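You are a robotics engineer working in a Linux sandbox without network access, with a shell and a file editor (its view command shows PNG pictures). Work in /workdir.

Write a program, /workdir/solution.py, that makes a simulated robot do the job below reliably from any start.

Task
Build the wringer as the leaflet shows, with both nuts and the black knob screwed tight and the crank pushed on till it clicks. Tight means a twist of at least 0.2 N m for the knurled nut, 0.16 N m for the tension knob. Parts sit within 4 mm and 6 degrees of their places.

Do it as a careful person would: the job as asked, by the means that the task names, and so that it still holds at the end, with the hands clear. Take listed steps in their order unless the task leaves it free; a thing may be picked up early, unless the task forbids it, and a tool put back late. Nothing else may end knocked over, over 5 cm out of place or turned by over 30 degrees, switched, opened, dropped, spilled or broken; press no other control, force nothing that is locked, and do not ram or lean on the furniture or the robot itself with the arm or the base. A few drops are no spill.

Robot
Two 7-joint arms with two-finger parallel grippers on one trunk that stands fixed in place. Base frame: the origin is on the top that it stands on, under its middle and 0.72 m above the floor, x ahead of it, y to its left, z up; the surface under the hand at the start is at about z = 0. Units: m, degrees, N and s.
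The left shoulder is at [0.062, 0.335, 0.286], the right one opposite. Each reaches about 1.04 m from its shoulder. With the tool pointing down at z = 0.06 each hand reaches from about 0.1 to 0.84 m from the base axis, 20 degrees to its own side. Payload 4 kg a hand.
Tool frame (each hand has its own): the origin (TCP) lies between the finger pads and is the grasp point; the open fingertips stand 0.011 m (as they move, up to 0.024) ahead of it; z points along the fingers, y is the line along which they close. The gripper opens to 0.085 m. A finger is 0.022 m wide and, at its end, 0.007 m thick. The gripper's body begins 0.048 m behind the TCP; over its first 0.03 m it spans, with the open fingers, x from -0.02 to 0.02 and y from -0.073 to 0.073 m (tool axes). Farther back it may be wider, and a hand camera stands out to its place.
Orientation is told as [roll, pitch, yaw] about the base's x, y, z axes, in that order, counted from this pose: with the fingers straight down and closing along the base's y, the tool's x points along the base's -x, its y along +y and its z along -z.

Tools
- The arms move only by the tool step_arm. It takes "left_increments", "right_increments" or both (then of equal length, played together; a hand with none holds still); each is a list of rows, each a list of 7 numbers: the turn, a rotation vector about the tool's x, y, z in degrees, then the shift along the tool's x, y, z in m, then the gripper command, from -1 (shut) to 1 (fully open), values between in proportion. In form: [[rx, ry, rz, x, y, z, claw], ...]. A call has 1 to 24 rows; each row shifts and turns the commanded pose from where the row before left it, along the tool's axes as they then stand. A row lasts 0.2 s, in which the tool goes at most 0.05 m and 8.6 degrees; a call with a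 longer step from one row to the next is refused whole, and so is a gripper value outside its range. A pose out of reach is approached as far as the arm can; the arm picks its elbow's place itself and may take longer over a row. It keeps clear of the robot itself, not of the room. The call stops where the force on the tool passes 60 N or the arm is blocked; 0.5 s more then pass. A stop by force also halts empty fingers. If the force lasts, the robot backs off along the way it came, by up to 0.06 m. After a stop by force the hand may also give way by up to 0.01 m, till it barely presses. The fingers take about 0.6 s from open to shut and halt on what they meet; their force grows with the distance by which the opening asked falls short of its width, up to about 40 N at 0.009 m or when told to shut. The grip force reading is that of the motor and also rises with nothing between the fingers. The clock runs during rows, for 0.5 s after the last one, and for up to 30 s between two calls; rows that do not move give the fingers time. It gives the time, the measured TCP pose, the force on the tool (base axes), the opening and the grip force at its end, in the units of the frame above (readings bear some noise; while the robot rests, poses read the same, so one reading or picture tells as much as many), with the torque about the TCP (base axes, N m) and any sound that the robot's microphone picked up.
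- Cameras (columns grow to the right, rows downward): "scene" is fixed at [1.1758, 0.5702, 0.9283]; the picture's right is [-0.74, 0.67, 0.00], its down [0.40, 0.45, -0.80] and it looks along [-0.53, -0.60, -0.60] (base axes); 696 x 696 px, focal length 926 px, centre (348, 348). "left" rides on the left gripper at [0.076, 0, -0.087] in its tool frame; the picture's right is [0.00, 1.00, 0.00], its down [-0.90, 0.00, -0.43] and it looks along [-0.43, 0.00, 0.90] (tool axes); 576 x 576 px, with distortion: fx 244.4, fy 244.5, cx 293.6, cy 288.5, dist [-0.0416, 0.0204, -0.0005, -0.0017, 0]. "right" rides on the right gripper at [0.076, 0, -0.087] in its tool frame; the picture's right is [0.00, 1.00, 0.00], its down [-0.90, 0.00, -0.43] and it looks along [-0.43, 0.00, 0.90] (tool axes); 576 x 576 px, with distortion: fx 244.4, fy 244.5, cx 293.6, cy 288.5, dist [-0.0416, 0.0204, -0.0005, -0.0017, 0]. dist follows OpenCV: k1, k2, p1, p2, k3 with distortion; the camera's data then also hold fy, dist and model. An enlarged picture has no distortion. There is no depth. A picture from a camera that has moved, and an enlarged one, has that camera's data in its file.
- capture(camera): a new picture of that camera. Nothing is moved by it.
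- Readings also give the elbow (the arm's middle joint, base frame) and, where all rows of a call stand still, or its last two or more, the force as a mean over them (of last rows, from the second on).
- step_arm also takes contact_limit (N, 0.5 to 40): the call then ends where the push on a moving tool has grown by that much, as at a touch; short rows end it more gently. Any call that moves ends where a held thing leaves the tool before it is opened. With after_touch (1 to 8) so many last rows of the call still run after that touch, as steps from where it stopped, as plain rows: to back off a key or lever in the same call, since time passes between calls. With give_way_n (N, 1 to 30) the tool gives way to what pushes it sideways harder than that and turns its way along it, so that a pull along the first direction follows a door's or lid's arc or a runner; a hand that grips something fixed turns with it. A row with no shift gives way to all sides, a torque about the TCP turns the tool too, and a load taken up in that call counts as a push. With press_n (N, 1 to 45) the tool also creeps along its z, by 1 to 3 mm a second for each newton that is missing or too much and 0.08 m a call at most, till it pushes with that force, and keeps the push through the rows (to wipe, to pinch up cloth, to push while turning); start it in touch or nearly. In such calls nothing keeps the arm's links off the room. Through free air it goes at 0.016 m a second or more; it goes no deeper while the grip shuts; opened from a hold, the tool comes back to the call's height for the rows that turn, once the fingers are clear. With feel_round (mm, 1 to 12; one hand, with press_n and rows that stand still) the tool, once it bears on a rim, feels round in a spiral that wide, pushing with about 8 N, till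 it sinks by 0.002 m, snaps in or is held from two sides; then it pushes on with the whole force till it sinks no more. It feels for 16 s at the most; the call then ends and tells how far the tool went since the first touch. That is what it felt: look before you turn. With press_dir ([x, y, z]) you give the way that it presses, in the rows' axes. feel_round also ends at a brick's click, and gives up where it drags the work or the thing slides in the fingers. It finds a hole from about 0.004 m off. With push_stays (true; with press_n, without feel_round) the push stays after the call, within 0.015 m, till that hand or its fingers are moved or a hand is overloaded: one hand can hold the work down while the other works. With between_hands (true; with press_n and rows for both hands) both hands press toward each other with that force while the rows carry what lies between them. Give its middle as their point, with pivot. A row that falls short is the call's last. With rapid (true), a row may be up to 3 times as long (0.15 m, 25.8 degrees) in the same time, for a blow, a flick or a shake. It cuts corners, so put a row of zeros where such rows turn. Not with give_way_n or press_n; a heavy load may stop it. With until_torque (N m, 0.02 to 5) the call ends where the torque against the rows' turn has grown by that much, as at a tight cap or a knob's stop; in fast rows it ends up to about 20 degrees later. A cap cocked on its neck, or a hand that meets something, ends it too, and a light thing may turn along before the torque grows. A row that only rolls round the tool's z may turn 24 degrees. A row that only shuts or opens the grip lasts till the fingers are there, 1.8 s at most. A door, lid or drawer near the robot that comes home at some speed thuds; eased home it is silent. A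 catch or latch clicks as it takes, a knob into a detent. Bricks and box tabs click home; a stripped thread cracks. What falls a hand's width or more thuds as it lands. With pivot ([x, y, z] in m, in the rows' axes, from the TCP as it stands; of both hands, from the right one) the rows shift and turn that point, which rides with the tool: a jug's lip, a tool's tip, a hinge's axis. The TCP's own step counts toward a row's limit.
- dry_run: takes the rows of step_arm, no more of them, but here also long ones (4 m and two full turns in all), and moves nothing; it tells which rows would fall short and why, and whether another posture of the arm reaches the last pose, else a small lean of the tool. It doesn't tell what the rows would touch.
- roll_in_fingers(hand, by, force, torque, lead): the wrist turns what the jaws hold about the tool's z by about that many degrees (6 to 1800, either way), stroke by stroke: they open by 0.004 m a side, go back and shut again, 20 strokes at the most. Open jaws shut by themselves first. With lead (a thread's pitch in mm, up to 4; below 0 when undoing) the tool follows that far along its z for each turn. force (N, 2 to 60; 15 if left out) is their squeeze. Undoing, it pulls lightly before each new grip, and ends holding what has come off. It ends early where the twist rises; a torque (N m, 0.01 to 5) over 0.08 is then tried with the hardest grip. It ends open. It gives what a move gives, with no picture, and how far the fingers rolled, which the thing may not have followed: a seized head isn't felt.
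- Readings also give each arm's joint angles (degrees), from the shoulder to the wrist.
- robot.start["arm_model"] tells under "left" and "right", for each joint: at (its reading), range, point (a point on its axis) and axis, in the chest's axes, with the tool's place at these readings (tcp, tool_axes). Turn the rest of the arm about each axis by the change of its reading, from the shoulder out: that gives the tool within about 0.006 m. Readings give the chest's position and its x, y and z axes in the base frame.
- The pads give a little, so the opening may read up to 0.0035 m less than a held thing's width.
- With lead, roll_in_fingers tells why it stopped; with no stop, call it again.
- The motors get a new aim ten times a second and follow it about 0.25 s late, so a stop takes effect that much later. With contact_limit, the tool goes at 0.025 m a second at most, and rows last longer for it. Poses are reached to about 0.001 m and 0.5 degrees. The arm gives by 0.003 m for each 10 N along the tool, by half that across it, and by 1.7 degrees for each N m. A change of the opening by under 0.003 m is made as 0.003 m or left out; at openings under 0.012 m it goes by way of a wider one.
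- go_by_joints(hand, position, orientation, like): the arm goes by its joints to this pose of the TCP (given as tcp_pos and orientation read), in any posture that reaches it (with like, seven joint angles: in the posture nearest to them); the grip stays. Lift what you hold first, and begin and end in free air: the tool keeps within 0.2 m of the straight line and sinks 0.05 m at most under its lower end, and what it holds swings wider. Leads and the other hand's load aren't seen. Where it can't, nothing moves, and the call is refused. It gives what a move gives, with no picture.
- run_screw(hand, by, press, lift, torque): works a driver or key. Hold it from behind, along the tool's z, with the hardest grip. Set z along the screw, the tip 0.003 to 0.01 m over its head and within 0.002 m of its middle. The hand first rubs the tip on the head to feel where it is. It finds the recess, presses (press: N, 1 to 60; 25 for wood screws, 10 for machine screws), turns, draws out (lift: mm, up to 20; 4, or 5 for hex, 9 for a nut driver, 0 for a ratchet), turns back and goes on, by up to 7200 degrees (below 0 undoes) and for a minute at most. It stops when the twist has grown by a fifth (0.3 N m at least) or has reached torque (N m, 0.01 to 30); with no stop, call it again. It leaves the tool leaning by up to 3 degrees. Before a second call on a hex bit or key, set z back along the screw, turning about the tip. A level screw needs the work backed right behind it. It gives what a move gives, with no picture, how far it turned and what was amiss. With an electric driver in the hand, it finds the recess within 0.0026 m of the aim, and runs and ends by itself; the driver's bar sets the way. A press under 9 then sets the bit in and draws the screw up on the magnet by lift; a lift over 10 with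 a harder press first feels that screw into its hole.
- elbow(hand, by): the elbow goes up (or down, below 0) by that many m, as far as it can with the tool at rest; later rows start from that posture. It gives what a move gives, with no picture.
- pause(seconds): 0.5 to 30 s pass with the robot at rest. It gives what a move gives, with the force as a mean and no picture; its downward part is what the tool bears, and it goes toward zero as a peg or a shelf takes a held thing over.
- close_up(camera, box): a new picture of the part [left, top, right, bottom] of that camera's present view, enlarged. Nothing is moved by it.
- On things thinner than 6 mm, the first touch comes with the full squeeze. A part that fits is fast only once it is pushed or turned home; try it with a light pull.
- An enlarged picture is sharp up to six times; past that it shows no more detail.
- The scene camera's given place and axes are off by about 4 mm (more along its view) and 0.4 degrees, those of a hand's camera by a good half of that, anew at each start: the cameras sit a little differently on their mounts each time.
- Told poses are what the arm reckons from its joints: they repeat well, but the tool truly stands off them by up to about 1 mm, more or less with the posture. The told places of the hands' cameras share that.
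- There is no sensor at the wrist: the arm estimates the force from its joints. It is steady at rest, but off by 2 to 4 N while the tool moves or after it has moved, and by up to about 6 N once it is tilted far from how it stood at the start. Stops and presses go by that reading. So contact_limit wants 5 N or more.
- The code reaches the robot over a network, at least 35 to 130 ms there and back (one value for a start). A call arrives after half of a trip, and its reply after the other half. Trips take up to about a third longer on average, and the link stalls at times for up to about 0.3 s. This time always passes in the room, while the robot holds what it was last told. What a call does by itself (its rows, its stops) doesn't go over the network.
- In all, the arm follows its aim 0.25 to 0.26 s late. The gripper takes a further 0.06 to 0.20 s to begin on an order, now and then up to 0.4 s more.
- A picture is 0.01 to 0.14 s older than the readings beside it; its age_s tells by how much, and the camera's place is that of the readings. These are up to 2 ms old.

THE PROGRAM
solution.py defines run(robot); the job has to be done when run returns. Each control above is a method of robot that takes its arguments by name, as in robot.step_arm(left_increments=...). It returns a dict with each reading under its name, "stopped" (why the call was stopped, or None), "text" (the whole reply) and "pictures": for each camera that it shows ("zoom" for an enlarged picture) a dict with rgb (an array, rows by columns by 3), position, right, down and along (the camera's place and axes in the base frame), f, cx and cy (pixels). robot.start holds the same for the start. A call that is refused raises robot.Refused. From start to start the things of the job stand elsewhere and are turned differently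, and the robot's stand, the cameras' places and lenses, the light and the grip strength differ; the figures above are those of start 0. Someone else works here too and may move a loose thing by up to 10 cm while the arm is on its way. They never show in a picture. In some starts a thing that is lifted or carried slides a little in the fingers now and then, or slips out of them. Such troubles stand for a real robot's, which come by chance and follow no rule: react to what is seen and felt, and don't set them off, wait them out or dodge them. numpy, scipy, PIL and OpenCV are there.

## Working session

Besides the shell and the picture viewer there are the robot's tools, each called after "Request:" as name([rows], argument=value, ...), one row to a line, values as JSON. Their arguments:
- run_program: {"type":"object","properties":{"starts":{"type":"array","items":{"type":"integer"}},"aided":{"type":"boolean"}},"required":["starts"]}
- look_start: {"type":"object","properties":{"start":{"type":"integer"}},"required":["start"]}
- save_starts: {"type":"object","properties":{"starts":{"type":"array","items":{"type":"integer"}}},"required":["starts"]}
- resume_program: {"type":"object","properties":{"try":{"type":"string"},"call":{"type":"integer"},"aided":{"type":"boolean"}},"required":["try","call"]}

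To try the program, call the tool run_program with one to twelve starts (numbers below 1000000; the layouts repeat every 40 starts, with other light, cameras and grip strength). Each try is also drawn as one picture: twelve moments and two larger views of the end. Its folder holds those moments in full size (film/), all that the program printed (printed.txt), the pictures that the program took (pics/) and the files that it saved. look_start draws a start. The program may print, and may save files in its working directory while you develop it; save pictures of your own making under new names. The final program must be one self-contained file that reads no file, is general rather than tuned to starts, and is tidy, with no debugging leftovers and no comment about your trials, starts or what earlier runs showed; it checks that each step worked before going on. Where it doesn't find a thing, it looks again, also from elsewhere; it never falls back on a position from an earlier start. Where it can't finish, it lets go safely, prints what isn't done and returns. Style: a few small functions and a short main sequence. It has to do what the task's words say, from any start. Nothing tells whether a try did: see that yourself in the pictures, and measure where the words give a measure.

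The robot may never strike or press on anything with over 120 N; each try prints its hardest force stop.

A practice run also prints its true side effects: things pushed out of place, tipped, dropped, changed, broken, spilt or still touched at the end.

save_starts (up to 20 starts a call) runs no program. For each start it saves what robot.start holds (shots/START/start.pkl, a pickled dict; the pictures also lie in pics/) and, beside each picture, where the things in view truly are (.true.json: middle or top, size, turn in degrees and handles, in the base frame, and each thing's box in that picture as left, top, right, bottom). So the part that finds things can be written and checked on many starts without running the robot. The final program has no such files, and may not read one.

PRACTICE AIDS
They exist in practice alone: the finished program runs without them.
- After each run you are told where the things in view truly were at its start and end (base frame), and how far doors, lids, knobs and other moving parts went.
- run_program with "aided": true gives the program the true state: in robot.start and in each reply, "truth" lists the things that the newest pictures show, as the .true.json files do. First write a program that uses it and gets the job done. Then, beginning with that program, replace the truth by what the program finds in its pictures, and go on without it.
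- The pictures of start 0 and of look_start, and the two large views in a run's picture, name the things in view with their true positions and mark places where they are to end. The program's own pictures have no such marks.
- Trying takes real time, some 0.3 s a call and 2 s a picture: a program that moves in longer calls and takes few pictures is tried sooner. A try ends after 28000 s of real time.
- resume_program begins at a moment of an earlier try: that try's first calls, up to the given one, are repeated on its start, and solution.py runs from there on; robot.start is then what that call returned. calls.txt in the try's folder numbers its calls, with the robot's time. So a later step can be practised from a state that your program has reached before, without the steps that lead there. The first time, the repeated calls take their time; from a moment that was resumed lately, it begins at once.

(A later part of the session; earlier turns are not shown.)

Request:
run_program(starts=[76027,76003,76011,76018,76022,76030,76035,76006,76014,76039])

```text
start 76027: the program ran to its end; ended at 1450 s after 549 calls; force stops 0; side effects: none; picture: runs/039_start76027/film.png
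truly, at the start (base frame, m): drip pan middle [0.3, 0.076, 0.021], turned -17.0 degrees; drive roller middle [0.491, -0.321, 0.03], turned 180.0 degrees; pressure roller middle [0.564, -0.33, 0.03], turned 180.0 degrees; bearing fork middle [0.309, -0.132, 0.039], turned -15.0 degrees; pressure block middle [0.535, -0.121, 0.032], turned -118.0 degrees; rubber buffer middle [0.349, -0.103, 0.017], turned -87.0 degrees; bearing fork middle [0.368, -0.157, 0.039], turned -94.0 degrees; pressure block middle [0.48, -0.065, 0.032], turned 90.0 degrees; rubber buffer middle [0.434, -0.105, 0.017], turned 168.0 degrees; pressure bar middle [0.435, -0.545, 0.021], turned -180.0 degrees; bridge plate middle [0.41, -0.762, 0.021], turned 21.0 degrees; feed board middle [0.435, -0.623, 0.021], turned -180.0 degrees; knurled nut middle [0.538, 0.099, 0.017], turned -8.0 degrees; knurled nut middle [0.607, -0.106, 0.009], turned 92.0 degrees; tension knob middle [0.531, -0.002, 0.027], turned 81.0 degrees; crank middle [0.311, -0.044, 0.049], turned -180.0 degrees
truly, at the end (base frame, m): drip pan middle [0.351, -0.331, 0.037], turned -90.0 degrees; drive roller middle [0.35, -0.323, 0.094], turned 180.0 degrees; pressure roller middle [0.351, -0.331, 0.135], turned 180.0 degrees; bearing fork middle [0.35, -0.456, 0.109], turned -90.0 degrees; pressure block middle [0.35, -0.206, 0.164], turned -90.0 degrees; rubber buffer middle [0.349, -0.206, 0.171], turned -89.0 degrees; bearing fork middle [0.351, -0.206, 0.109], turned -90.0 degrees; pressure block middle [0.35, -0.456, 0.164], turned 90.0 degrees; rubber buffer middle [0.349, -0.455, 0.171], turned 136.0 degrees; pressure bar middle [0.349, -0.331, 0.183], turned 90.0 degrees; bridge plate middle [0.351, -0.331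, 0.206], turned -90.0 degrees; feed board middle [0.411, -0.33, 0.105], turned 90.0 degrees; knurled nut middle [0.373, -0.455, 0.22], turned -83.0 degrees; knurled nut middle [0.327, -0.205, 0.22], turned 102.0 degrees; tension knob middle [0.351, -0.331, 0.212], turned 153.0 degrees; crank middle [0.351, -0.15, 0.065], turned -2.0 degrees

start 76003: the program ran to its end; ended at 1604 s after 603 calls; force stops 0; side effects: none; picture: runs/039_start76003/film.png
truly, at the start (base frame, m): drip pan middle [0.385, 0.055, 0.021], turned 180.0 degrees; drive roller middle [0.491, -0.321, 0.03], turned 180.0 degrees; pressure roller middle [0.564, -0.33, 0.03], turned 180.0 degrees; bearing fork middle [0.4, -0.115, 0.039], turned 90.0 degrees; pressure block middle [0.48, -0.12, 0.032], turned 90.0 degrees; rubber buffer middle [0.537, -0.116, 0.017], turned 111.0 degrees; bearing fork middle [0.332, -0.128, 0.039], turned 89.0 degrees; pressure block middle [0.594, -0.073, 0.032], turned 38.0 degrees; rubber buffer middle [0.58, -0.162, 0.017], turned 170.0 degrees; pressure bar middle [0.435, -0.545, 0.021], turned 180.0 degrees; bridge plate middle [0.41, -0.742, 0.024], turned 171.0 degrees; feed board middle [0.435, -0.623, 0.021], turned 180.0 degrees; knurled nut middle [0.609, -0.002, 0.013], turned -87.0 degrees; knurled nut middle [0.537, 0.023, 0.017], turned -79.0 degrees; tension knob middle [0.448, -0.01, 0.026], turned 144.0 degrees; crank middle [0.311, -0.044, 0.049], turned -180.0 degrees
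truly, at the end (base frame, m): drip pan middle [0.351, -0.331, 0.037], turned 90.0 degrees; drive roller middle [0.35, -0.323, 0.094], turned 180.0 degrees; pressure roller middle [0.351, -0.33, 0.135], turned 180.0 degrees; bearing fork middle [0.35, -0.456, 0.109], turned 90.0 degrees; pressure block middle [0.349, -0.456, 0.164], turned 90.0 degrees; rubber buffer middle [0.349, -0.456, 0.171], turned 92.0 degrees; bearing fork middle [0.35, -0.206, 0.109], turned 90.0 degrees; pressure block middle [0.349, -0.206, 0.164], turned 90.0 degrees; rubber buffer middle [0.349, -0.206, 0.171], turned 154.0 degrees; pressure bar middle [0.349, -0.331, 0.183], turned 90.0 degrees; bridge plate middle [0.35, -0.33, 0.206], turned 90.0 degrees; feed board middle [0.411, -0.33, 0.105], turned 90.0 degrees; knurled nut middle [0.327, -0.205, 0.22], turned -65.0 degrees; knurled nut middle [0.373, -0.455, 0.22], turned -156.0 degrees; tension knob middle [0.35, -0.33, 0.212], turned 150.0 degrees; crank middle [0.35, -0.15, 0.065], turned -120.0 degrees
Trying again: the feed board slipped out.

start 76011: the program ran to its end; ended at 1573 s after 585 calls; force stops 0; side effects: none; picture: runs/039_start76011/film.png
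truly, at the start (base frame, m): drip pan middle [0.435, 0.055, 0.021], turned 180.0 degrees; drive roller middle [0.541, -0.321, 0.03], turned 180.0 degrees; pressure roller middle [0.614, -0.33, 0.03], turned 180.0 degrees; bearing fork middle [0.41, -0.11, 0.039], turned 118.0 degrees; pressure block middle [0.477, -0.122, 0.032], turned 72.0 degrees; rubber buffer middle [0.607, -0.161, 0.017], turned 50.0 degrees; bearing fork middle [0.45, -0.055, 0.039], turned 90.0 degrees; pressure block middle [0.53, -0.065, 0.032], turned 90.0 degrees; rubber buffer middle [0.655, -0.065, 0.012], turned 8.0 degrees; pressure bar middle [0.485, -0.545, 0.021], turned 180.0 degrees; bridge plate middle [0.485, -0.715, 0.024], turned 180.0 degrees; feed board middle [0.485, -0.623, 0.021], turned 180.0 degrees; knurled nut middle [0.655, -0.151, 0.009], turned -88.0 degrees; knurled nut middle [0.577, 0.076, 0.017], turned 19.0 degrees; tension knob middle [0.628, 0.062, 0.026], turned -75.0 degrees; crank middle [0.361, -0.044, 0.049], turned -180.0 degrees
truly, at the end (base frame, m): drip pan middle [0.4, -0.331, 0.037], turned 90.0 degrees; drive roller middle [0.4, -0.323, 0.094], turned 180.0 degrees; pressure roller middle [0.401, -0.332, 0.135], turned 180.0 degrees; bearing fork middle [0.4, -0.206, 0.109], turned -90.0 degrees; pressure block middle [0.4, -0.206, 0.164], turned 90.0 degrees; rubber buffer middle [0.4, -0.456, 0.171], turned 31.0 degrees; bearing fork middle [0.4, -0.456, 0.109], turned 90.0 degrees; pressure block middle [0.399, -0.456, 0.164], turned 90.0 degrees; rubber buffer middle [0.4, -0.206, 0.171], turned -21.0 degrees; pressure bar middle [0.399, -0.33, 0.183], turned 90.0 degrees; bridge plate middle [0.4, -0.329, 0.206], turned 90.0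 degrees; feed board middle [0.461, -0.33, 0.105], turned 90.0 degrees; knurled nut middle [0.377, -0.205, 0.22], turned -67.0 degrees; knurled nut middle [0.423, -0.455, 0.22], turned -51.0 degrees; tension knob middle [0.4, -0.329, 0.212], turned 152.0 degrees; crank middle [0.401, -0.15, 0.065], turned -1.0 degrees
Trying again: the fork slipped out.

start 76018: the program ran to its end; ended at 1390 s after 499 calls; force stops 0; side effects: none; picture: runs/039_start76018/film.png
truly, at the start (base frame, m): drip pan middle [0.481, 0.107, 0.02], turned -179.0 degrees; drive roller middle [0.541, -0.321, 0.03], turned 180.0 degrees; pressure roller middle [0.614, -0.33, 0.03], turned 180.0 degrees; bearing fork middle [0.434, -0.147, 0.039], turned -81.0 degrees; pressure block middle [0.594, -0.084, 0.032], turned 173.0 degrees; rubber buffer middle [0.628, -0.144, 0.017], turned 73.0 degrees; bearing fork middle [0.431, -0.067, 0.039], turned 125.0 degrees; pressure block middle [0.517, -0.071, 0.032], turned 62.0 degrees; rubber buffer middle [0.368, -0.123, 0.017], turned 142.0 degrees; pressure bar middle [0.485, -0.545, 0.021], turned -180.0 degrees; bridge plate middle [0.513, -0.718, 0.024], turned -167.0 degrees; feed board middle [0.485, -0.623, 0.021], turned -180.0 degrees; knurled nut middle [0.474, 0.042, 0.017], turned -140.0 degrees; knurled nut middle [0.611, -0.012, 0.017], turned -139.0 degrees; tension knob middle [0.627, 0.097, 0.027], turned 109.0 degrees; crank middle [0.361, -0.044, 0.049], turned -180.0 degrees
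truly, at the end (base frame, m): drip pan middle [0.399, -0.33, 0.037], turned 90.0 degrees; drive roller middle [0.4, -0.323, 0.094], turned 0.0 degrees; pressure roller middle [0.401, -0.332, 0.135], turned 180.0 degrees; bearing fork middle [0.401, -0.206, 0.109], turned -90.0 degrees; pressure block middle [0.4, -0.456, 0.164], turned 90.0 degrees; rubber buffer middle [0.399, -0.206, 0.171], turned 53.0 degrees; bearing fork middle [0.4, -0.456, 0.109], turned 90.0 degrees; pressure block middle [0.4, -0.206, 0.164], turned 90.0 degrees; rubber buffer middle [0.399, -0.456, 0.171], turned 81.0 degrees; pressure bar middle [0.399, -0.331, 0.183], turned 90.0 degrees; bridge plate middle [0.4, -0.33, 0.206], turned 90.0 degrees; feed board middle [0.461, -0.331, 0.105], turned 90.0 degrees; knurled nut middle [0.423, -0.455, 0.22], turned 139.0 degrees; knurled nut middle [0.377, -0.205, 0.22], turned -168.0 degrees; tension knob middle [0.4, -0.33, 0.212], turned 150.0 degrees; crank middle [0.401, -0.15, 0.065], turned -1.0 degrees

start 76022: the program ran to its end; ended at 1566 s after 607 calls; force stops 0; side effects: none; picture: runs/039_start76022/film.png
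truly, at the start (base frame, m): drip pan middle [0.344, 0.039, 0.021], turned 152.0 degrees; drive roller middle [0.491, -0.371, 0.03], turned 180.0 degrees; pressure roller middle [0.564, -0.38, 0.03], turned 180.0 degrees; bearing fork middle [0.338, -0.18, 0.039], turned 178.0 degrees; pressure block middle [0.485, -0.16, 0.032], turned -90.0 degrees; rubber buffer middle [0.56, -0.175, 0.017], turned 90.0 degrees; bearing fork middle [0.514, -0.113, 0.039], turned 89.0 degrees; pressure block middle [0.458, -0.11, 0.032], turned 94.0 degrees; rubber buffer middle [0.56, -0.12, 0.017], turned 90.0 degrees; pressure bar middle [0.435, -0.595, 0.021], turned 180.0 degrees; bridge plate middle [0.435, -0.765, 0.024], turned 180.0 degrees; feed board middle [0.435, -0.673, 0.021], turned 180.0 degrees; knurled nut middle [0.606, 0.048, 0.009], turned 26.0 degrees; knurled nut middle [0.572, -0.069, 0.017], turned -140.0 degrees; tension knob middle [0.484, 0.01, 0.027], turned -139.0 degrees; crank middle [0.311, -0.094, 0.049], turned -180.0 degrees
truly, at the end (base frame, m): drip pan middle [0.35, -0.38, 0.037], turned 90.0 degrees; drive roller middle [0.349, -0.373, 0.094], turned 180.0 degrees; pressure roller middle [0.351, -0.381, 0.135], turned 180.0 degrees; bearing fork middle [0.35, -0.256, 0.109], turned 90.0 degrees; pressure block middle [0.349, -0.506, 0.164], turned -90.0 degrees; rubber buffer middle [0.349, -0.506, 0.171], turned 72.0 degrees; bearing fork middle [0.349, -0.506, 0.109], turned 90.0 degrees; pressure block middle [0.35, -0.255, 0.164], turned 90.0 degrees; rubber buffer middle [0.349, -0.256, 0.171], turned -2.0 degrees; pressure bar middle [0.349, -0.381, 0.183], turned 90.0 degrees; bridge plate middle [0.35, -0.38, 0.206],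 turned 90.0 degrees; feed board middle [0.411, -0.379, 0.105], turned 90.0 degrees; knurled nut middle [0.327, -0.255, 0.22], turned -38.0 degrees; knurled nut middle [0.373, -0.505, 0.22], turned 138.0 degrees; tension knob middle [0.35, -0.38, 0.212], turned 139.0 degrees; crank middle [0.35, -0.2, 0.065], turned -180.0 degrees
Trying again: the drive roller would not go in.
Trying again: the fingers did not close on the part.

start 76030: the program ran to its end; ended at 1787 s after 643 calls; force stops 0; side effects: none; picture: runs/039_start76030/film.png
truly, at the start (base frame, m): drip pan middle [0.388, 0.136, 0.021], turned -166.0 degrees; drive roller middle [0.541, -0.271, 0.03], turned 180.0 degrees; pressure roller middle [0.614, -0.28, 0.03], turned 180.0 degrees; bearing fork middle [0.45, -0.065, 0.039], turned 90.0 degrees; pressure block middle [0.53, -0.07, 0.032], turned 90.0 degrees; rubber buffer middle [0.666, -0.05, 0.011], turned 81.0 degrees; bearing fork middle [0.461, -0.005, 0.039], turned -126.0 degrees; pressure block middle [0.594, -0.042, 0.032], turned -117.0 degrees; rubber buffer middle [0.38, -0.102, 0.017], turned 141.0 degrees; pressure bar middle [0.485, -0.495, 0.021], turned 180.0 degrees; bridge plate middle [0.466, -0.673, 0.024], turned -9.0 degrees; feed board middle [0.485, -0.573, 0.021], turned 180.0 degrees; knurled nut middle [0.443, 0.052, 0.017], turned 160.0 degrees; knurled nut middle [0.537, 0.071, 0.017], turned -106.0 degrees; tension knob middle [0.656, 0.03, 0.018], turned -163.0 degrees; crank middle [0.361, 0.006, 0.049], turned -180.0 degrees
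truly, at the end (base frame, m): drip pan middle [0.399, -0.28, 0.037], turned 90.0 degrees; drive roller middle [0.4, -0.273, 0.094], turned 180.0 degrees; pressure roller middle [0.4, -0.28, 0.135], turned 0.0 degrees; bearing fork middle [0.4, -0.406, 0.109], turned 90.0 degrees; pressure block middle [0.399, -0.406, 0.164], turned 90.0 degrees; rubber buffer middle [0.399, -0.155, 0.171], turned -52.0 degrees; bearing fork middle [0.4, -0.156, 0.109], turned -90.0 degrees; pressure block middle [0.399, -0.156, 0.164], turned -90.0 degrees; rubber buffer middle [0.398, -0.406, 0.171], turned 62.0 degrees; pressure bar middle [0.398, -0.281, 0.183], turned 90.0 degrees; bridge plate middle [0.399, -0.28, 0.206], turned -90.0 degrees; feed board middle [0.461, -0.28, 0.105], turned 90.0 degrees; knurled nut middle [0.422, -0.406, 0.22], turned 90.0 degrees; knurled nut middle [0.377, -0.155, 0.22], turned 144.0 degrees; tension knob middle [0.399, -0.28, 0.212], turned 166.0 degrees; crank middle [0.401, -0.1, 0.065], turned -2.0 degrees
Trying again: the right arm fell short.
Trying again: the fingers did not close on the part.
Trying again: the nut is no longer where it was.

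start 76035: the program ran to its end; ended at 1346 s after 486 calls; force stops 0; side effects: none; picture: runs/039_start76035/film.png
truly, at the start (base frame, m): drip pan middle [0.388, 0.21, 0.02], turned 147.0 degrees; drive roller middle [0.541, -0.221, 0.03], turned 180.0 degrees; pressure roller middle [0.614, -0.23, 0.03], turned 180.0 degrees; bearing fork middle [0.411, -0.011, 0.039], turned -23.0 degrees; pressure block middle [0.549, -0.025, 0.032], turned 36.0 degrees; rubber buffer middle [0.638, -0.019, 0.017], turned -147.0 degrees; bearing fork middle [0.45, 0.045, 0.039], turned 90.0 degrees; pressure block middle [0.53, 0.035, 0.032], turned 90.0 degrees; rubber buffer middle [0.596, 0.044, 0.017], turned -44.0 degrees; pressure bar middle [0.485, -0.445, 0.021], turned -180.0 degrees; bridge plate middle [0.485, -0.615, 0.024], turned -180.0 degrees; feed board middle [0.485, -0.523, 0.021], turned -180.0 degrees; knurled nut middle [0.62, 0.1, 0.017], turned 127.0 degrees; knurled nut middle [0.66, 0.179, 0.013], turned -87.0 degrees; tension knob middle [0.553, 0.095, 0.036], turned 90.0 degrees; crank middle [0.361, 0.056, 0.049], turned -180.0 degrees
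truly, at the end (base frame, m): drip pan middle [0.4, -0.229, 0.037], turned -90.0 degrees; drive roller middle [0.4, -0.223, 0.094], turned 180.0 degrees; pressure roller middle [0.4, -0.231, 0.135], turned 0.0 degrees; bearing fork middle [0.4, -0.356, 0.109], turned -90.0 degrees; pressure block middle [0.401, -0.106, 0.164], turned 90.0 degrees; rubber buffer middle [0.401, -0.106, 0.171], turned -180.0 degrees; bearing fork middle [0.4, -0.106, 0.109], turned 90.0 degrees; pressure block middle [0.4, -0.356, 0.164], turned 90.0 degrees; rubber buffer middle [0.401, -0.355, 0.171], turned -48.0 degrees; pressure bar middle [0.402, -0.231, 0.183], turned 90.0 degrees; bridge plate middle [0.401, -0.229, 0.206], turned 90.0 degrees; feed board middle [0.462, -0.231, 0.105], turned -90.0 degrees; knurled nut middle [0.423, -0.355, 0.22], turned 64.0 degrees; knurled nut middle [0.377, -0.105, 0.22], turned 124.0 degrees; tension knob middle [0.401, -0.229, 0.212], turned 47.0 degrees; crank middle [0.4, -0.05, 0.065], turned -2.0 degrees

start 76006: the program ran to its end; ended at 1417 s after 529 calls; force stops 0; side effects: none; picture: runs/039_start76006/film.png
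truly, at the start (base frame, m): drip pan middle [0.481, 0.092, 0.021], turned -136.0 degrees; drive roller middle [0.541, -0.321, 0.03], turned 180.0 degrees; pressure roller middle [0.614, -0.33, 0.03], turned 180.0 degrees; bearing fork middle [0.45, -0.115, 0.039], turned 90.0 degrees; pressure block middle [0.53, -0.12, 0.032], turned 90.0 degrees; rubber buffer middle [0.478, -0.153, 0.017], turned 89.0 degrees; bearing fork middle [0.366, -0.139, 0.039], turned -146.0 degrees; pressure block middle [0.547, -0.048, 0.032], turned 112.0 degrees; rubber buffer middle [0.632, -0.071, 0.017], turned -41.0 degrees; pressure bar middle [0.485, -0.545, 0.021], turned 180.0 degrees; bridge plate middle [0.485, -0.715, 0.024], turned 180.0 degrees; feed board middle [0.485, -0.623, 0.021], turned 180.0 degrees; knurled nut middle [0.61, -0.01, 0.017], turned 90.0 degrees; knurled nut middle [0.657, 0.015, 0.009], turned 150.0 degrees; tension knob middle [0.648, 0.077, 0.018], turned 142.0 degrees; crank middle [0.361, -0.044, 0.049], turned -180.0 degrees
truly, at the end (base frame, m): drip pan middle [0.4, -0.331, 0.037], turned 90.0 degrees; drive roller middle [0.4, -0.323, 0.094], turned 180.0 degrees; pressure roller middle [0.401, -0.332, 0.135], turned 180.0 degrees; bearing fork middle [0.4, -0.456, 0.109], turned 90.0 degrees; pressure block middle [0.399, -0.456, 0.164], turned 90.0 degrees; rubber buffer middle [0.399, -0.206, 0.171], turned -23.0 degrees; bearing fork middle [0.4, -0.206, 0.109], turned 90.0 degrees; pressure block middle [0.399, -0.206, 0.164], turned 90.0 degrees; rubber buffer middle [0.399, -0.456, 0.171], turned -56.0 degrees; pressure bar middle [0.399, -0.331, 0.183], turned 90.0 degrees; bridge plate middle [0.4, -0.329, 0.206],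 turned 90.0 degrees; feed board middle [0.461, -0.33, 0.105], turned 90.0 degrees; knurled nut middle [0.423, -0.455, 0.22], turned 26.0 degrees; knurled nut middle [0.377, -0.205, 0.22], turned 100.0 degrees; tension knob middle [0.4, -0.329, 0.212], turned -149.0 degrees; crank middle [0.401, -0.15, 0.065], turned -178.0 degrees

start 76014: the program ran to its end; ended at 1336 s after 492 calls; force stops 0; side effects: none; picture: runs/039_start76014/film.png
truly, at the start (base frame, m): drip pan middle [0.386, 0.065, 0.019], turned -5.0 degrees; drive roller middle [0.541, -0.371, 0.03], turned 180.0 degrees; pressure roller middle [0.614, -0.38, 0.03], turned 180.0 degrees; bearing fork middle [0.441, -0.184, 0.039], turned -134.0 degrees; pressure block middle [0.394, -0.172, 0.032], turned -177.0 degrees; rubber buffer middle [0.63, -0.205, 0.017], turned -27.0 degrees; bearing fork middle [0.462, -0.097, 0.039], turned -128.0 degrees; pressure block middle [0.543, -0.109, 0.032], turned 35.0 degrees; rubber buffer middle [0.61, -0.12, 0.017], turned 90.0 degrees; pressure bar middle [0.485, -0.595, 0.021], turned 180.0 degrees; bridge plate middle [0.542, -0.827, 0.017], turned -31.0 degrees; feed board middle [0.485, -0.673, 0.021], turned 180.0 degrees; knurled nut middle [0.327, -0.199, 0.017], turned -70.0 degrees; knurled nut middle [0.633, -0.058, 0.017], turned 47.0 degrees; tension knob middle [0.576, 0.037, 0.027], turned 78.0 degrees; crank middle [0.361, -0.094, 0.049], turned -180.0 degrees
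truly, at the end (base frame, m): drip pan middle [0.4, -0.38, 0.037], turned -90.0 degrees; drive roller middle [0.4, -0.372, 0.094], turned 180.0 degrees; pressure roller middle [0.401, -0.382, 0.135], turned 180.0 degrees; bearing fork middle [0.4, -0.506, 0.109], turned -90.0 degrees; pressure block middle [0.4, -0.255, 0.164], turned 90.0 degrees; rubber buffer middle [0.399, -0.256, 0.171], turned -34.0 degrees; bearing fork middle [0.4, -0.255, 0.109], turned -90.0 degrees; pressure block middle [0.399, -0.506, 0.164], turned -90.0 degrees; rubber buffer middle [0.399, -0.506, 0.171], turned 64.0 degrees; pressure bar middle [0.399, -0.381, 0.183], turned 90.0 degrees; bridge plate middle [0.4, -0.381, 0.206], turned -90.0 degrees; feed board middle [0.461, -0.381, 0.105], turned 90.0 degrees; knurled nut middle [0.377, -0.255, 0.22], turned -135.0 degrees; knurled nut middle [0.423, -0.505, 0.22], turned -33.0 degrees; tension knob middle [0.4, -0.381, 0.212], turned 136.0 degrees; crank middle [0.4, -0.199, 0.065], turned -178.0 degrees

start 76039: the program ran to its end; ended at 1542 s after 560 calls; force stops 0; side effects: none; picture: runs/039_start76039/film.png
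truly, at the start (base frame, m): drip pan middle [0.346, 0.166, 0.019], turned -153.0 degrees; drive roller middle [0.541, -0.271, 0.03], turned 180.0 degrees; pressure roller middle [0.614, -0.28, 0.03], turned 180.0 degrees; bearing fork middle [0.422, -0.003, 0.039], turned 42.0 degrees; pressure block middle [0.458, -0.098, 0.032], turned 129.0 degrees; rubber buffer middle [0.53, -0.032, 0.017], turned 129.0 degrees; bearing fork middle [0.365, -0.072, 0.039], turned 124.0 degrees; pressure block middle [0.591, -0.028, 0.032], turned 108.0 degrees; rubber buffer middle [0.657, -0.053, 0.012], turned -68.0 degrees; pressure bar middle [0.485, -0.495, 0.021], turned -180.0 degrees; bridge plate middle [0.485, -0.665, 0.024], turned -180.0 degrees; feed board middle [0.485, -0.573, 0.021], turned -180.0 degrees; knurled nut middle [0.593, 0.051, 0.017], turned 138.0 degrees; knurled nut middle [0.645, 0.157, 0.012], turned -31.0 degrees; tension knob middle [0.505, 0.112, 0.027], turned -38.0 degrees; crank middle [0.361, 0.006, 0.049], turned -180.0 degrees
truly, at the end (base frame, m): drip pan middle [0.401, -0.28, 0.037], turned 90.0 degrees; drive roller middle [0.4, -0.272, 0.094], turned 180.0 degrees; pressure roller middle [0.399, -0.281, 0.135], turned 0.0 degrees; bearing fork middle [0.4, -0.156, 0.109], turned -90.0 degrees; pressure block middle [0.401, -0.156, 0.164], turned 90.0 degrees; rubber buffer middle [0.401, -0.405, 0.171], turned 95.0 degrees; bearing fork middle [0.4, -0.406, 0.109], turned 90.0 degrees; pressure block middle [0.401, -0.406, 0.164], turned 90.0 degrees; rubber buffer middle [0.401, -0.156, 0.171], turned -91.0 degrees; pressure bar middle [0.401, -0.282, 0.183], turned 90.0 degrees; bridge plate middle [0.4, -0.28, 0.206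], turned 90.0 degrees; feed board middle [0.462, -0.28, 0.105], turned -90.0 degrees; knurled nut middle [0.423, -0.405, 0.22], turned 91.0 degrees; knurled nut middle [0.377, -0.155, 0.22], turned -82.0 degrees; tension knob middle [0.4, -0.28, 0.212], turned 59.0 degrees; crank middle [0.401, -0.099, 0.065], turned -170.0 degrees
Trying again: the knob is no longer where it was.
```

View /workdir/runs/039_start76030/film.png

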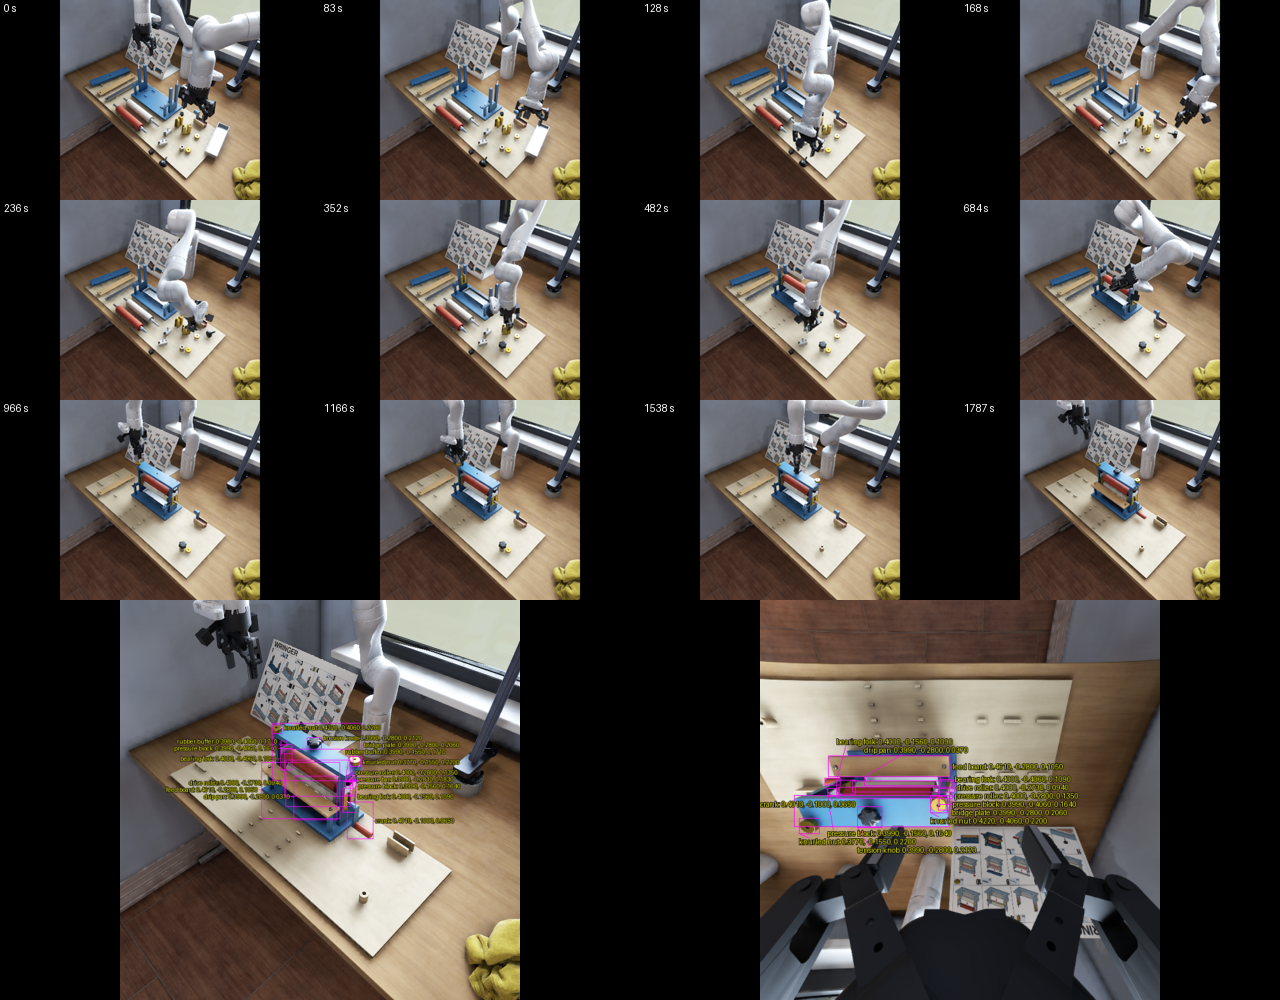

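```bash
cd /workdir && ls runs/039_start76030 && for d in runs/039_*; do echo "== $d"; cat $d/printed.txt; done; tail -5 runs/039_start76030/calls.txt; grep -n "roll_in" runs/039_start76030/calls.txt | head -20
```

```text
calls.txt
film
film.png
pics
printed.txt
solution.py
== runs/039_start76003
Trying again: the feed board slipped out.
== runs/039_start76006
== runs/039_start76011
Trying again: the fork slipped out.
== runs/039_start76014
== runs/039_start76018
== runs/039_start76022
Trying again: the drive roller would not go in.
Trying again: the fingers did not close on the part.
== runs/039_start76027
== runs/039_start76030
Trying again: the right arm fell short.
Trying again: the fingers did not close on the part.
Trying again: the nut is no longer where it was.
== runs/039_start76035
== runs/039_start76039
Trying again: the knob is no longer where it was.
632 1779.4 s step_arm
633 1780.6 s step_arm
634 1781.9 s go_by_joints
635 1786.0 s step_arm
636 1787.2 s go_by_joints
496:496 1033.4 s roll_in_fingers
497:497 1104.8 s roll_in_fingers
498:498 1154.8 s roll_in_fingers
499:499 1166.4 s roll_in_fingers
529:529 1290.4 s roll_in_fingers
530:530 1351.8 s roll_in_fingers
531:531 1405.5 s roll_in_fingers
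532:532 1431.9 s roll_in_fingers
557:557 1537.9 s roll_in_fingers
558:558 1599.7 s roll_in_fingers
559:559 1654.0 s roll_in_fingers
560:560 1666.0 s roll_in_fingers
```

```bash
cd /workdir && sed -n 1,430p solution.py
```

```text
import itertools
from contextlib import contextmanager, suppress
from dataclasses import dataclass, field, replace
from functools import lru_cache

import cv2
import numpy as np
from scipy.sparse.csgraph import dijkstra
from scipy.spatial import ConvexHull, cKDTree
from scipy.spatial.transform import Rotation

# ---------------------------------------------------------------- geometry (mm and degrees throughout)

X, Y, Z = np.eye(3)


def unit(v):
    v = np.asarray(v, float)
    return v / np.maximum(np.linalg.norm(v, axis=-1, keepdims=True), 1e-9)


def pose(position=(0, 0, 0), axes=np.eye(3)):
    result = np.eye(4)
    result[:3, :3], result[:3, 3] = axes, position
    return result


def shift(x=0.0, y=0.0, z=0.0):
    return pose((x, y, z))


def turn(axis, degrees):
    return pose(axes=Rotation.from_rotvec(unit(axis) * np.radians(degrees)).as_matrix())


def inverse(t):
    return pose(-t[:3, :3].T @ t[:3, 3], t[:3, :3].T)


def apply(t, points):
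    return np.asarray(points, float) @ t[:3, :3].T + t[:3, 3]


def twist(step):
    """The pose for a shift (first three numbers) and a rotation vector (last three)."""
    return pose(step[:3], Rotation.from_rotvec(step[3:], degrees=True).as_matrix())


def untwist(t):
    return np.r_[t[:3, 3], Rotation.from_matrix(t[:3, :3]).as_rotvec(degrees=True)]


def close(a, b, distance, degrees):
    miss = untwist(inverse(a) @ b)
    return np.linalg.norm(miss[:3]) < distance and np.linalg.norm(miss[3:]) < degrees


def angle(a, b):
    return np.degrees(np.arccos(np.clip(unit(a) @ unit(b), -1, 1)))


def swing(a, b):
    """The shortest turn that takes direction a to direction b."""
    axis = np.cross(a, b)
    if np.linalg.norm(axis) < 1e-6:
        axis = np.cross(a, (0.3, 0.5, 0.8))
    return turn(axis, angle(a, b))


def heading(t):
    return turn(Z, np.degrees(np.arctan2(t[1, 0], t[0, 0])))


def level(t):
    return shift(*t[:2, 3]) @ heading(t)


def box(x, y, z, chamfer=0.0):
    """Corners of a box from its three spans; the chamfer runs round its top."""
    x, y, z = sorted(x), sorted(y), sorted(z)
    corners = [(a, b, c) for a in x for b in y for c in (z[0], z[1] - chamfer)]
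    if chamfer:
        corners += [(a, b, z[1]) for a in (x[0] + chamfer, x[1] - chamfer) for b in (y[0] + chamfer, y[1] - chamfer)]
    return np.array(corners, float)


def rod(profile, at=np.eye(4), sides=24):
    """Corners of a turned piece from (height, radius) pairs along the z of `at`."""
    a = np.arange(sides) * 2 * np.pi / sides
    return apply(at, np.vstack([np.c_[r * np.cos(a), r * np.sin(a), np.full(sides, z)] for z, r in profile]))


def hull_edges(corners):
    """The face planes of a convex piece, and its edges as (start, end, normal, normal)."""
    hull = ConvexHull(corners)
    planes = hull.equations
    same = np.abs(planes[:, None] - planes[None]).max(2) < 1e-4
    face = same.argmax(1)
    edges = [(*corners[np.delete(hull.simplices[i], k)], planes[i, :3], planes[j, :3])
             for i in range(len(planes)) for k, j in enumerate(hull.neighbors[i]) if face[i] < face[j]]
    return planes[np.unique(face)], edges


class Shape:
    """A body made of convex pieces, with sample points along its edges and round the mouths of its holes."""

    def __init__(self, pieces, holes=(), bevel=0.0, spacing=2.0, smooth=False):
        self.pieces, self.bevel = pieces, bevel
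        hulls = [hull_edges(p) for p in pieces]
        self.planes = np.vstack([planes for planes, _ in hulls])
        self.first = np.cumsum([0] + [len(planes) for planes, _ in hulls[:-1]])
        self.corners = np.vstack(pieces)
        self.middle = (self.corners.min(0) + self.corners.max(0)) / 2
        self.radius = np.linalg.norm(self.corners - self.middle, axis=1).max()
        samples = []
        for a, b, n1, n2 in (edge for _, edges in hulls for edge in edges):
            count = max(1, round(np.linalg.norm(b - a) / spacing))
            samples += [(a + (b - a) * (i + 0.5) / count, unit(b - a), n1, n2) for i in range(count)]
        samples = np.array(samples)
        point, _, n1, n2 = samples.transpose(1, 0, 2)
        flush = [self.distance(point + 0.4 * unit(np.cross(a, np.cross(b, a))) - 0.01 * a) < 0 for a, b in ((n1, n2), (n2, n1))]
        samples = samples[~(flush[0] | flush[1]) & (self.distance(point + 0.3 * unit(n1 + n2)) >= 0)]
        self.skin = samples[:, 0]
        crease = (samples[:, 2] * samples[:, 3]).sum(1) < (-1 if smooth else 0.85)
        for at, radius in holes:
            ring = apply(at, [(radius * np.cos(a), radius * np.sin(a), 0) for a in np.arange(24) * np.pi / 12])
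            samples = np.vstack([samples, [(p, unit(np.cross(at[:3, 2], p - at[:3, 3])), at[:3, 2], at[:3, 2]) for p in ring]])
        self.samples = samples
        self.crease = np.r_[crease, np.ones(len(samples) - len(crease), bool)]

    def distance(self, points):
        """Roughly how far each point lies outside the body; below zero inside."""
        heights = points @ self.planes[:, :3].T + self.planes[:, 3]
        return np.maximum.reduceat(heights, self.first, axis=1).min(1)

    def hides(self, points, eye, margin=-0.3):
        """Which points have the body, grown by the margin, between them and the eye."""
        rays = eye - points
        along = np.clip(((self.middle - points) * rays).sum(1) / (rays * rays).sum(1), 0, 1)
        near = np.linalg.norm(points + along[:, None] * rays - self.middle, axis=1) < self.radius + 3
        hidden = np.zeros(len(points), bool)
        if near.any():
            height = points[near] @ self.planes[:, :3].T + self.planes[:, 3] - margin
            climb = rays[near] @ self.planes[:, :3].T
            crossing = -height / np.where(np.abs(climb) < 1e-9, 1e-9, climb)
            enter = np.maximum.reduceat(np.where(climb < 0, crossing, 0), self.first, axis=1)
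            leave = np.minimum.reduceat(np.where(climb >= 0, crossing, 1), self.first, axis=1)
            hidden[near] = (np.maximum(enter, 0) < leave).any(1)
        return hidden

    def edges_from(self, eye, most):
        """Points, directions and outline flags of the edges that the body shows to the eye, up to so many."""
        point, tangent, n1, n2 = self.samples.transpose(1, 0, 2)
        view = unit(eye - point)
        facing1, facing2 = (view * n1).sum(1), (view * n2).sum(1)
        outline = facing1 * facing2 < 0
        shown = np.flatnonzero(outline | (self.crease & (facing1 > 0.1) & (facing2 > 0.1)))
        shown = shown[::1 + len(shown) // most]
        shown = shown[~self.hides(point[shown], eye)]
        point, tangent, n1, n2, view, outline = (a[shown] for a in (point, tangent, n1, n2, view, outline))
        sideways = unit(np.cross(tangent, view))
        flip = np.where((sideways * (n1 + n2)).sum(1) < 0, -1, 1)[:, None]
        outward = np.where(outline[:, None], sideways * flip, unit(n1 + n2))
        core = point - self.bevel * (n1 + n2) / (1 + (n1 * n2).sum(1, keepdims=True))
        return core + self.bevel * outward, tangent * flip, outline

# ---------------------------------------------------------------- the kit (each shape stands as it does in the wringer)

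SIDES = (1, -1)
ALONG_Y = turn(X, -90)


def frame_shape():
    pieces = [box((-60, 85.5), (-148.5, 148.5), (11, 23.5), 1.2)]
    for s in SIDES:
        y = (s * 119, s * 131)
        pieces += [box((-31, 31), y, (23.5, 78)), box((15, 31), y, (78, 199), 2), box((-31, -15), y, (78, 199), 2),
                   box((31, 78), y, (88.5, 100.5)), box((57, 69), y, (23.5, 88.5)),
                   rod([(199, 3), (224, 3), (225, 2)], shift(-s * 23, s * 125), 12),
                   rod([(100.5, 3.9), (114, 3.9), (115, 2.9)], shift(62, s * 125), 12),
                   box((-12, 12), (s * 101, s * 106), (23.5, 28), 1)]
        pieces += [box((t * 31, t * 35.5), (s * 58, s * 82), (23.5, 28), 1) for t in SIDES]
    return Shape(pieces, bevel=0.4, spacing=3)


def pan_shape():
    walls = [box((s * 26.1, s * 28.7), (-99.85, 99.85), (2, 24)) for s in SIDES]
    walls += [box((-26.1, 26.1), (s * 97.35, s * 99.85), (2, 24)) for s in SIDES]
    return Shape([box((-28.7, 28.7), (-99.85, 99.85), (0, 2))] + walls, bevel=0.3, spacing=4)


def lips(height):
    return [box((s * 14.6, s * 21), (t * 6.6, t * 11), (0, height)) for s in SIDES for t in SIDES]


def roller_shape(*extra):
    return Shape([rod([(-97.3, 20), (-96.3, 21), (96.3, 21), (97.3, 20)], ALONG_Y),
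                  rod([(-112.8, 7), (-110.8, 9), (110.8, 9), (112.8, 7)], ALONG_Y, 16),
                  rod([(-141, 6), (141, 6)], ALONG_Y, 16), *extra], spacing=4)


def plate_shape(half_width, half_length, height, holes, bevel):
    mouths = [(shift(x, y, height), radius) for x, y, radius in holes]
    return Shape([box((-half_width, half_width), (-half_length, half_length), (0, height))], mouths, bevel, spacing=4)


def knob_shape():
    lobes = np.array([(s * x * k, t * y * k, z) for s in SIDES for t in SIDES for x, y in ((0, 19.2), (2.9, 18.2), (7.6, 13.5))
                      for z, k in ((30, 0.65), (33.8, 1), (43.1, 1), (46, 0.81))])
    return Shape([apply(turn(Z, a), lobes) for a in (0, 60, 120)]
                 + [rod([(24, 8), (30, 8)]), rod([(0, 3.15), (0.8, 3.95), (24, 3.95)], sides=16)], spacing=1.5, smooth=True)


def crank_shape():
    outline = ((6.6, 10), (9, 8.8), (10.2, 6), (10.2, -61.1), (9, -63.9), (6.6, -65.1))
    arm = np.array([(s * x, y, z) for s in SIDES for y in (19, 25.6) for x, z in outline])
    return Shape([rod([(0, 10.5), (19, 10.5)], ALONG_Y), arm,
                  rod([(25.6, 10.4), (77.5, 10.4), (81.5, 8)], shift(z=-58.8) @ ALONG_Y)], [(turn(X, 90), 5.15)])


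FRAME = frame_shape()
BOARD = Shape([box((-74, 245), (-429, 431), (0, 9))], bevel=0.4, spacing=6)
HOLDER = Shape([rod([(0, 11), (28, 11)])], [(shift(z=28), 4.9)])
CRADLE = Shape([box((s * 11 - 39.7, s * 17 - 39.7), (257, 323), (9, 40.5)) for s in SIDES], bevel=0.4)
RACKS = Shape([box((x - 3.5, x + 3.5), (y - half, y + half), (9, 17))
               for x in (15, 155) for y, half in ((-215, 13), (-293, 23), (-385, 28))])
PAN = pan_shape()
FORK = Shape([box((-14.6, 14.6), (-11, 11), (0, 8.5))] + lips(60)
             + [box((s * 6.5, s * 14.6), (-11, 11), (8.5, 60), 1.9) for s in SIDES], bevel=0.4)
DRIVE = roller_shape(rod([(141, 4.8), (158.3, 4.8), (159, 4.1)], ALONG_Y, 16))
ROLLER = roller_shape()
BLOCK = Shape([box((-14.6, 14.6), (-11, 11), (0, 21.8)), rod([(21.8, 4), (43.8, 4), (45, 2.8)], sides=16)] + lips(21.8),
              bevel=0.3, spacing=1.5)
BUFFER = Shape([rod([(0, 10.9), (16, 10.9)])], [(shift(z=16), 4.3), (turn(X, 180), 4.3)], spacing=1.5)
BAR = plate_shape(12.85, 136.6, 8, [(0, s * 125, 5.35) for s in SIDES], 0.45)
BRIDGE = plate_shape(30, 140, 14, [(-s * 23, s * 125, 3.3) for s in SIDES] + [(0, 0, 4.2)], 1)
NUT = Shape([rod([(5, 13.5), (15, 13.5)]), rod([(0, 7.7), (5, 7.7)])], [(shift(z=15), 3.3), (turn(X, 180), 3.3)], spacing=1.5)
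KNOB = knob_shape()
FEED = plate_shape(23, 136, 8, [(0, s * 125, 4.3) for s in SIDES], 0.3)
CRANK = crank_shape()
BRIDGED_FRAME = Shape(FRAME.pieces + [BRIDGE.corners + 199 * Z], [(shift(z=213), 4.2)], bevel=0.7, spacing=3)

# Colours are spans of log(red / green), log(blue / green) and log brightness, all against the kit board's.
BLUE = ((-1.5, -0.2), (0.18, 1.2), (-1.6, 1))
RED = ((0.33, 2), (-0.6, 0.05), (-1.3, 0.6))
YELLOW = ((-0.12, 0.45), (-2.5, -0.42), (-2.2, 0.5))
WOOD = ((0.02, 0.2), (-0.33, -0.08), (-0.5, 0.4))
WHITE = ((-0.25, 0.06), (-0.07, 0.3), (0.08, 1))
GREY = ((-0.22, 0.03), (0.045, 0.4), (-0.8, 1))
BLACK = ((-0.25, 0.18), (-0.17, 0.4), (-5, -0.7))


def resting(*ups, step=12, period=360):
    """The ways to lie with each of these directions of a part upward."""
    return [[turn(Z, yaw) @ swing(up, Z) for yaw in np.arange(0, period, step)] for up in ups]


def tumbled(*tilts):
    """The ways for a round part to lie with its axis so far from upright."""
    return [[turn(Z, yaw) @ turn(Y, tilt) for yaw in np.arange(0, 360, 18 / max(np.sin(np.radians(tilt)), 0.05))] for tilt in tilts]


def turns(axis, count):
    return [turn(axis, 360 * i / count) for i in range(count)]


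def either_way_up(twins, height):
    return twins + [shift(z=height) @ turn(Y, 180) @ twin for twin in twins]


@dataclass(eq=False)
class Kind:
    """How a part looks and lies; its twins are the poses in which it is the same, its ups the ways to set it down,
    and squeeze is how far under its width the fingers are told to close."""

    name: str
    shape: Shape
    colour: tuple
    girth: float
    zone: tuple
    rests: list
    twins: list
    ups: tuple = (Z,)
    squeeze: float = np.inf

    @property
    def is_long(self):
        return self.shape.radius > 90

    def squarest(self, at):
        """Of the poses in which the part lies the same, the one that has an axis nearest to upright."""
        return max((at @ twin for twin in self.twins), key=lambda other: np.abs(other[2, :3]).max())


@dataclass(eq=False)
class Part:
    kind: Kind
    at: np.ndarray
    width: float = 0.0
    taken_from: np.ndarray = None


MIDDLE, LEFT_END, RIGHT_END = (90, 0, 0), (100, 340, 0), (85, -330, 0)
KINDS = {kind.name: kind for kind in (
    Kind("frame", FRAME, BLUE, 120, MIDDLE, resting(Z, step=4), turns(Z, 1)),
    Kind("holder", HOLDER, WOOD, 22, LEFT_END, [], turns(Z, 1)),
    Kind("pressure roller", ROLLER, RED, 42, MIDDLE, resting(Z, step=3, period=180),
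         [a @ b for a in turns(Z, 2) for b in turns(Y, 36)]),
    Kind("drive roller", DRIVE, WHITE, 42, MIDDLE, resting(Z, step=3), turns(Y, 36)),
    Kind("bridge", BRIDGE, BLUE, 60, RIGHT_END, resting(Z, step=3, period=180), turns(Z, 2)),
    Kind("bar", BAR, GREY, 26, RIGHT_END, resting(Z, step=2.5, period=180), either_way_up(turns(Z, 2), 8)),
    Kind("feed board", FEED, WOOD, 46, RIGHT_END, resting(Z, step=2.5, period=180), either_way_up(turns(Z, 2), 8)),
    Kind("drip pan", PAN, GREY, 58, LEFT_END, resting(Z, step=4, period=180), turns(Z, 2)),
    Kind("crank", CRANK, BLUE, 20, LEFT_END, resting(Z, X, -X, (0, 3, 1), (0, -1, -1), step=10), turns(Z, 1), ((0, 3, 1),)),
    Kind("fork", FORK, YELLOW, 30, LEFT_END, resting(Z, -Z, period=180) + resting(Y, X, 2 * Y + X, 2 * Y - X), turns(Z, 2), (Z, Y)),
    Kind("knob", KNOB, BLACK, 30, LEFT_END, resting(Z, -Z, period=60) + tumbled(67, 90, 110, 133), turns(Z, 6), (X,)),
    Kind("block", BLOCK, GREY, 26, LEFT_END, resting(Z, period=180) + resting(Y, X, (0, 8, -7), (4, 0, -3)), turns(Z, 2), (Z, Y)),
    Kind("buffer", BUFFER, BLACK, 20, LEFT_END, tumbled(0, 25, 50, 90), either_way_up(turns(Z, 36), 16), (Z, X), 5),
    Kind("nut", NUT, YELLOW, 24, LEFT_END, tumbled(0, 22, 45, 68, 90, 140, 180), turns(Z, 36), (Z, X)),
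)}

# ---------------------------------------------------------------- the robot's own build

DOWN = pose(axes=np.diag([-1.0, 1.0, -1.0]))
SHOULDER = np.array([60, 330, 285.8])
UPPER_ARM, FOREARM, WRIST_TO_TCP = 420.8, 314.4, 309.5
FULLY_OPEN = 85


def fingertip(opening):
    """How far the fingertips stand ahead of the TCP."""
    return np.sqrt(57.5 ** 2 - (opening / 2 - 5.7) ** 2) - 33


class PadEdges:
    """The edges of the finger pads that the hand's own camera always sees."""

    middle = np.zeros(3)

    def __init__(self, opening):
        lines = np.array([((11, 1.5, -36), (11, 1.5, -6)), ((11, 6.6, -36), (11, 6.6, -6)), ((11, 2.3, -37.4), (11, 6, -37.4)),
                          ((10.3, 1, -2.4), (10.3, 6, -2.4)), ((-11, 0, -34), (-11, 0, -7)), ((-5, 0, 0), (5, 0, 0))])
        lines = np.vstack([(lines + (0, opening / 2, fingertip(opening))) * (1, s, 1) for s in SIDES])
        self.points = np.vstack([np.linspace(a, b, 12) for a, b in lines])
        self.tangents = np.repeat(unit(lines[:, 1] - lines[:, 0]), 12, axis=0)

    def edges_from(self, *_):
        return self.points, self.tangents, np.ones(len(self.points), bool)


@lru_cache(None)
def fingers(opening):
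    """Pads, links and palm in the tool's frame."""
    y, tip, knee = opening / 2, fingertip(opening), -60.5 - 0.325 * opening
    links = ((8, [(y + 7, tip - 2), (y + 15, tip - 10), (y + 17, tip - 38), (y + 3, tip - 38)]),
             (13.5, [(y + 16, tip - 30), (y + 32, tip - 47), (68, knee), (62, knee - 7), (28, -90), (y + 3, tip - 38)]),
             (19.5, [(y + 2, tip - 42), (y + 12, tip - 42), (20, -82), (6, -74)]))
    pad = ((11, tip - 37.5), (11, tip - 3), (8, tip))
    pads = [np.array([(t * x, s * a, z) for t in SIDES for x, z in pad for a in (y, y + 7)]) for s in SIDES]
    pieces = [np.array([(t * x, s * a, b) for t in SIDES for a, b in outline]) for x, outline in links for s in SIDES]
    return Shape(pads + pieces + [box((-20, 20), (-25, 25), (-97, -50))], spacing=4)


WRIST = Shape([rod([(-78, 30), (-97, 38), (-142, 38)], sides=12), rod([(-142, 47), (-340, 47)], sides=12),
               box((-57, -30), (-22, 22), (-117, -78)), box((35, 100), (-14, 14), (-118, -76)),
               box((35, 82), (-47, 47), (-162, -138))], spacing=10)


def wrapped(degrees):
    return (degrees + 180) % 360 - 180


def wrist_from_shoulder(tool, side):
    return tool[:3, 3] - WRIST_TO_TCP * tool[:3, 2] - SHOULDER * (1, side, 1)


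def posture(tool, side):
    """Joint angles for a pose with the elbow up and the wrist bent down, or None where the arm has no reach to spare."""
    wrist = wrist_from_shoulder(tool, side)
    span = np.linalg.norm(wrist)
    from_trunk = np.hypot(wrist[0] + 20, max(wrist[2], 0)) if side * wrist[1] < -150 else np.inf
    if not 252 < span < 722 or from_trunk < 170:
        return None
    bend = np.degrees(np.arccos((span ** 2 - UPPER_ARM ** 2 - FOREARM ** 2) / (2 * UPPER_ARM * FOREARM)))
    lean = angle(wrist, Z) - np.degrees(np.arccos((span ** 2 + UPPER_ARM ** 2 - FOREARM ** 2) / (2 * UPPER_ARM * span)))
    bearing = np.degrees(np.arctan2(wrist[1], wrist[0]))
    rest = (turn(Z, bearing) @ turn(Y, lean + bend))[:3, :3].T @ tool[:3, :3] * (-1, -1, 1)
    swivel = np.degrees(np.arctan2(rest[1, 2], rest[0, 2]))
    rest = turn(Z, -swivel)[:3, :3] @ rest
    nod, roll = np.degrees(np.arctan2((rest[0, 2], rest[1, 0]), (rest[2, 2], rest[1, 1])))
    roll = wrapped(roll + swivel) - swivel
    if not 18 < nod < 110 or abs(swivel) > 115 or max(abs(roll), abs(roll + swivel)) > 160:
        return None
    return np.array([-side * bearing, lean, 0, bend, side * swivel, nod, side * roll])


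def tool_pose(joints, side):
    """The pose that these joint angles give."""
    elbow = pose(SHOULDER * (1, side, 1)) @ turn(Z, -side * joints[0]) @ turn(Y, joints[1]) @ shift(z=UPPER_ARM)
    wrist = elbow @ turn(Z, side * joints[2]) @ turn(Y, joints[3]) @ shift(z=FOREARM)
    return wrist @ turn(Z, side * joints[4]) @ turn(Y, joints[5]) @ turn(Z, side * joints[6] + 180) @ shift(z=WRIST_TO_TCP)

# ---------------------------------------------------------------- the leaflet's steps, and the grips that serve them

NEAR_UPRIGHT = range(-30, 31, 10)


@dataclass(eq=False)
class Grip:
    at: np.ndarray
    width: float
    cost: float


def pinches(centre, across, width, depth, tilts, cost=0.0, lead=0.0, aside=0.0):
    """Grips across a direction with the fingertips so deep past a centre; lead moves them toward the camera's side."""
    ahead = -X if across[2] else -Z
    return [Grip(pose(centre, np.c_[np.cross(s * across, ahead), s * across, ahead]) @ shift(lead) @ turn(Y, s * tilt)
                 @ shift(aside, 0, depth - fingertip(width)), width, cost) for tilt in tilts for s in SIDES]


def all_round(centre, across, width, depth, cost=0.0):
    """Grips from every side; the diagonal ones, which can turn a part over, also set off so as to clear the table."""
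    diagonal = [pinches(centre, across, width, depth, (-135, -45, 45, 135), cost + 1.5, aside=aside) for aside in (-7, 7)]
    return sum(diagonal, pinches(centre, across, width, depth, [*range(-180, 180, 15), -5, 5], cost))


def along(height, width, depth, lead=0):
    """Grips across a long part: best deep and near its middle, else shallow or as far off as its weight allows."""
    levers = {0: 1, -25: 2, 25: 2, -42: 6, 42: 6, lead: 0}
```

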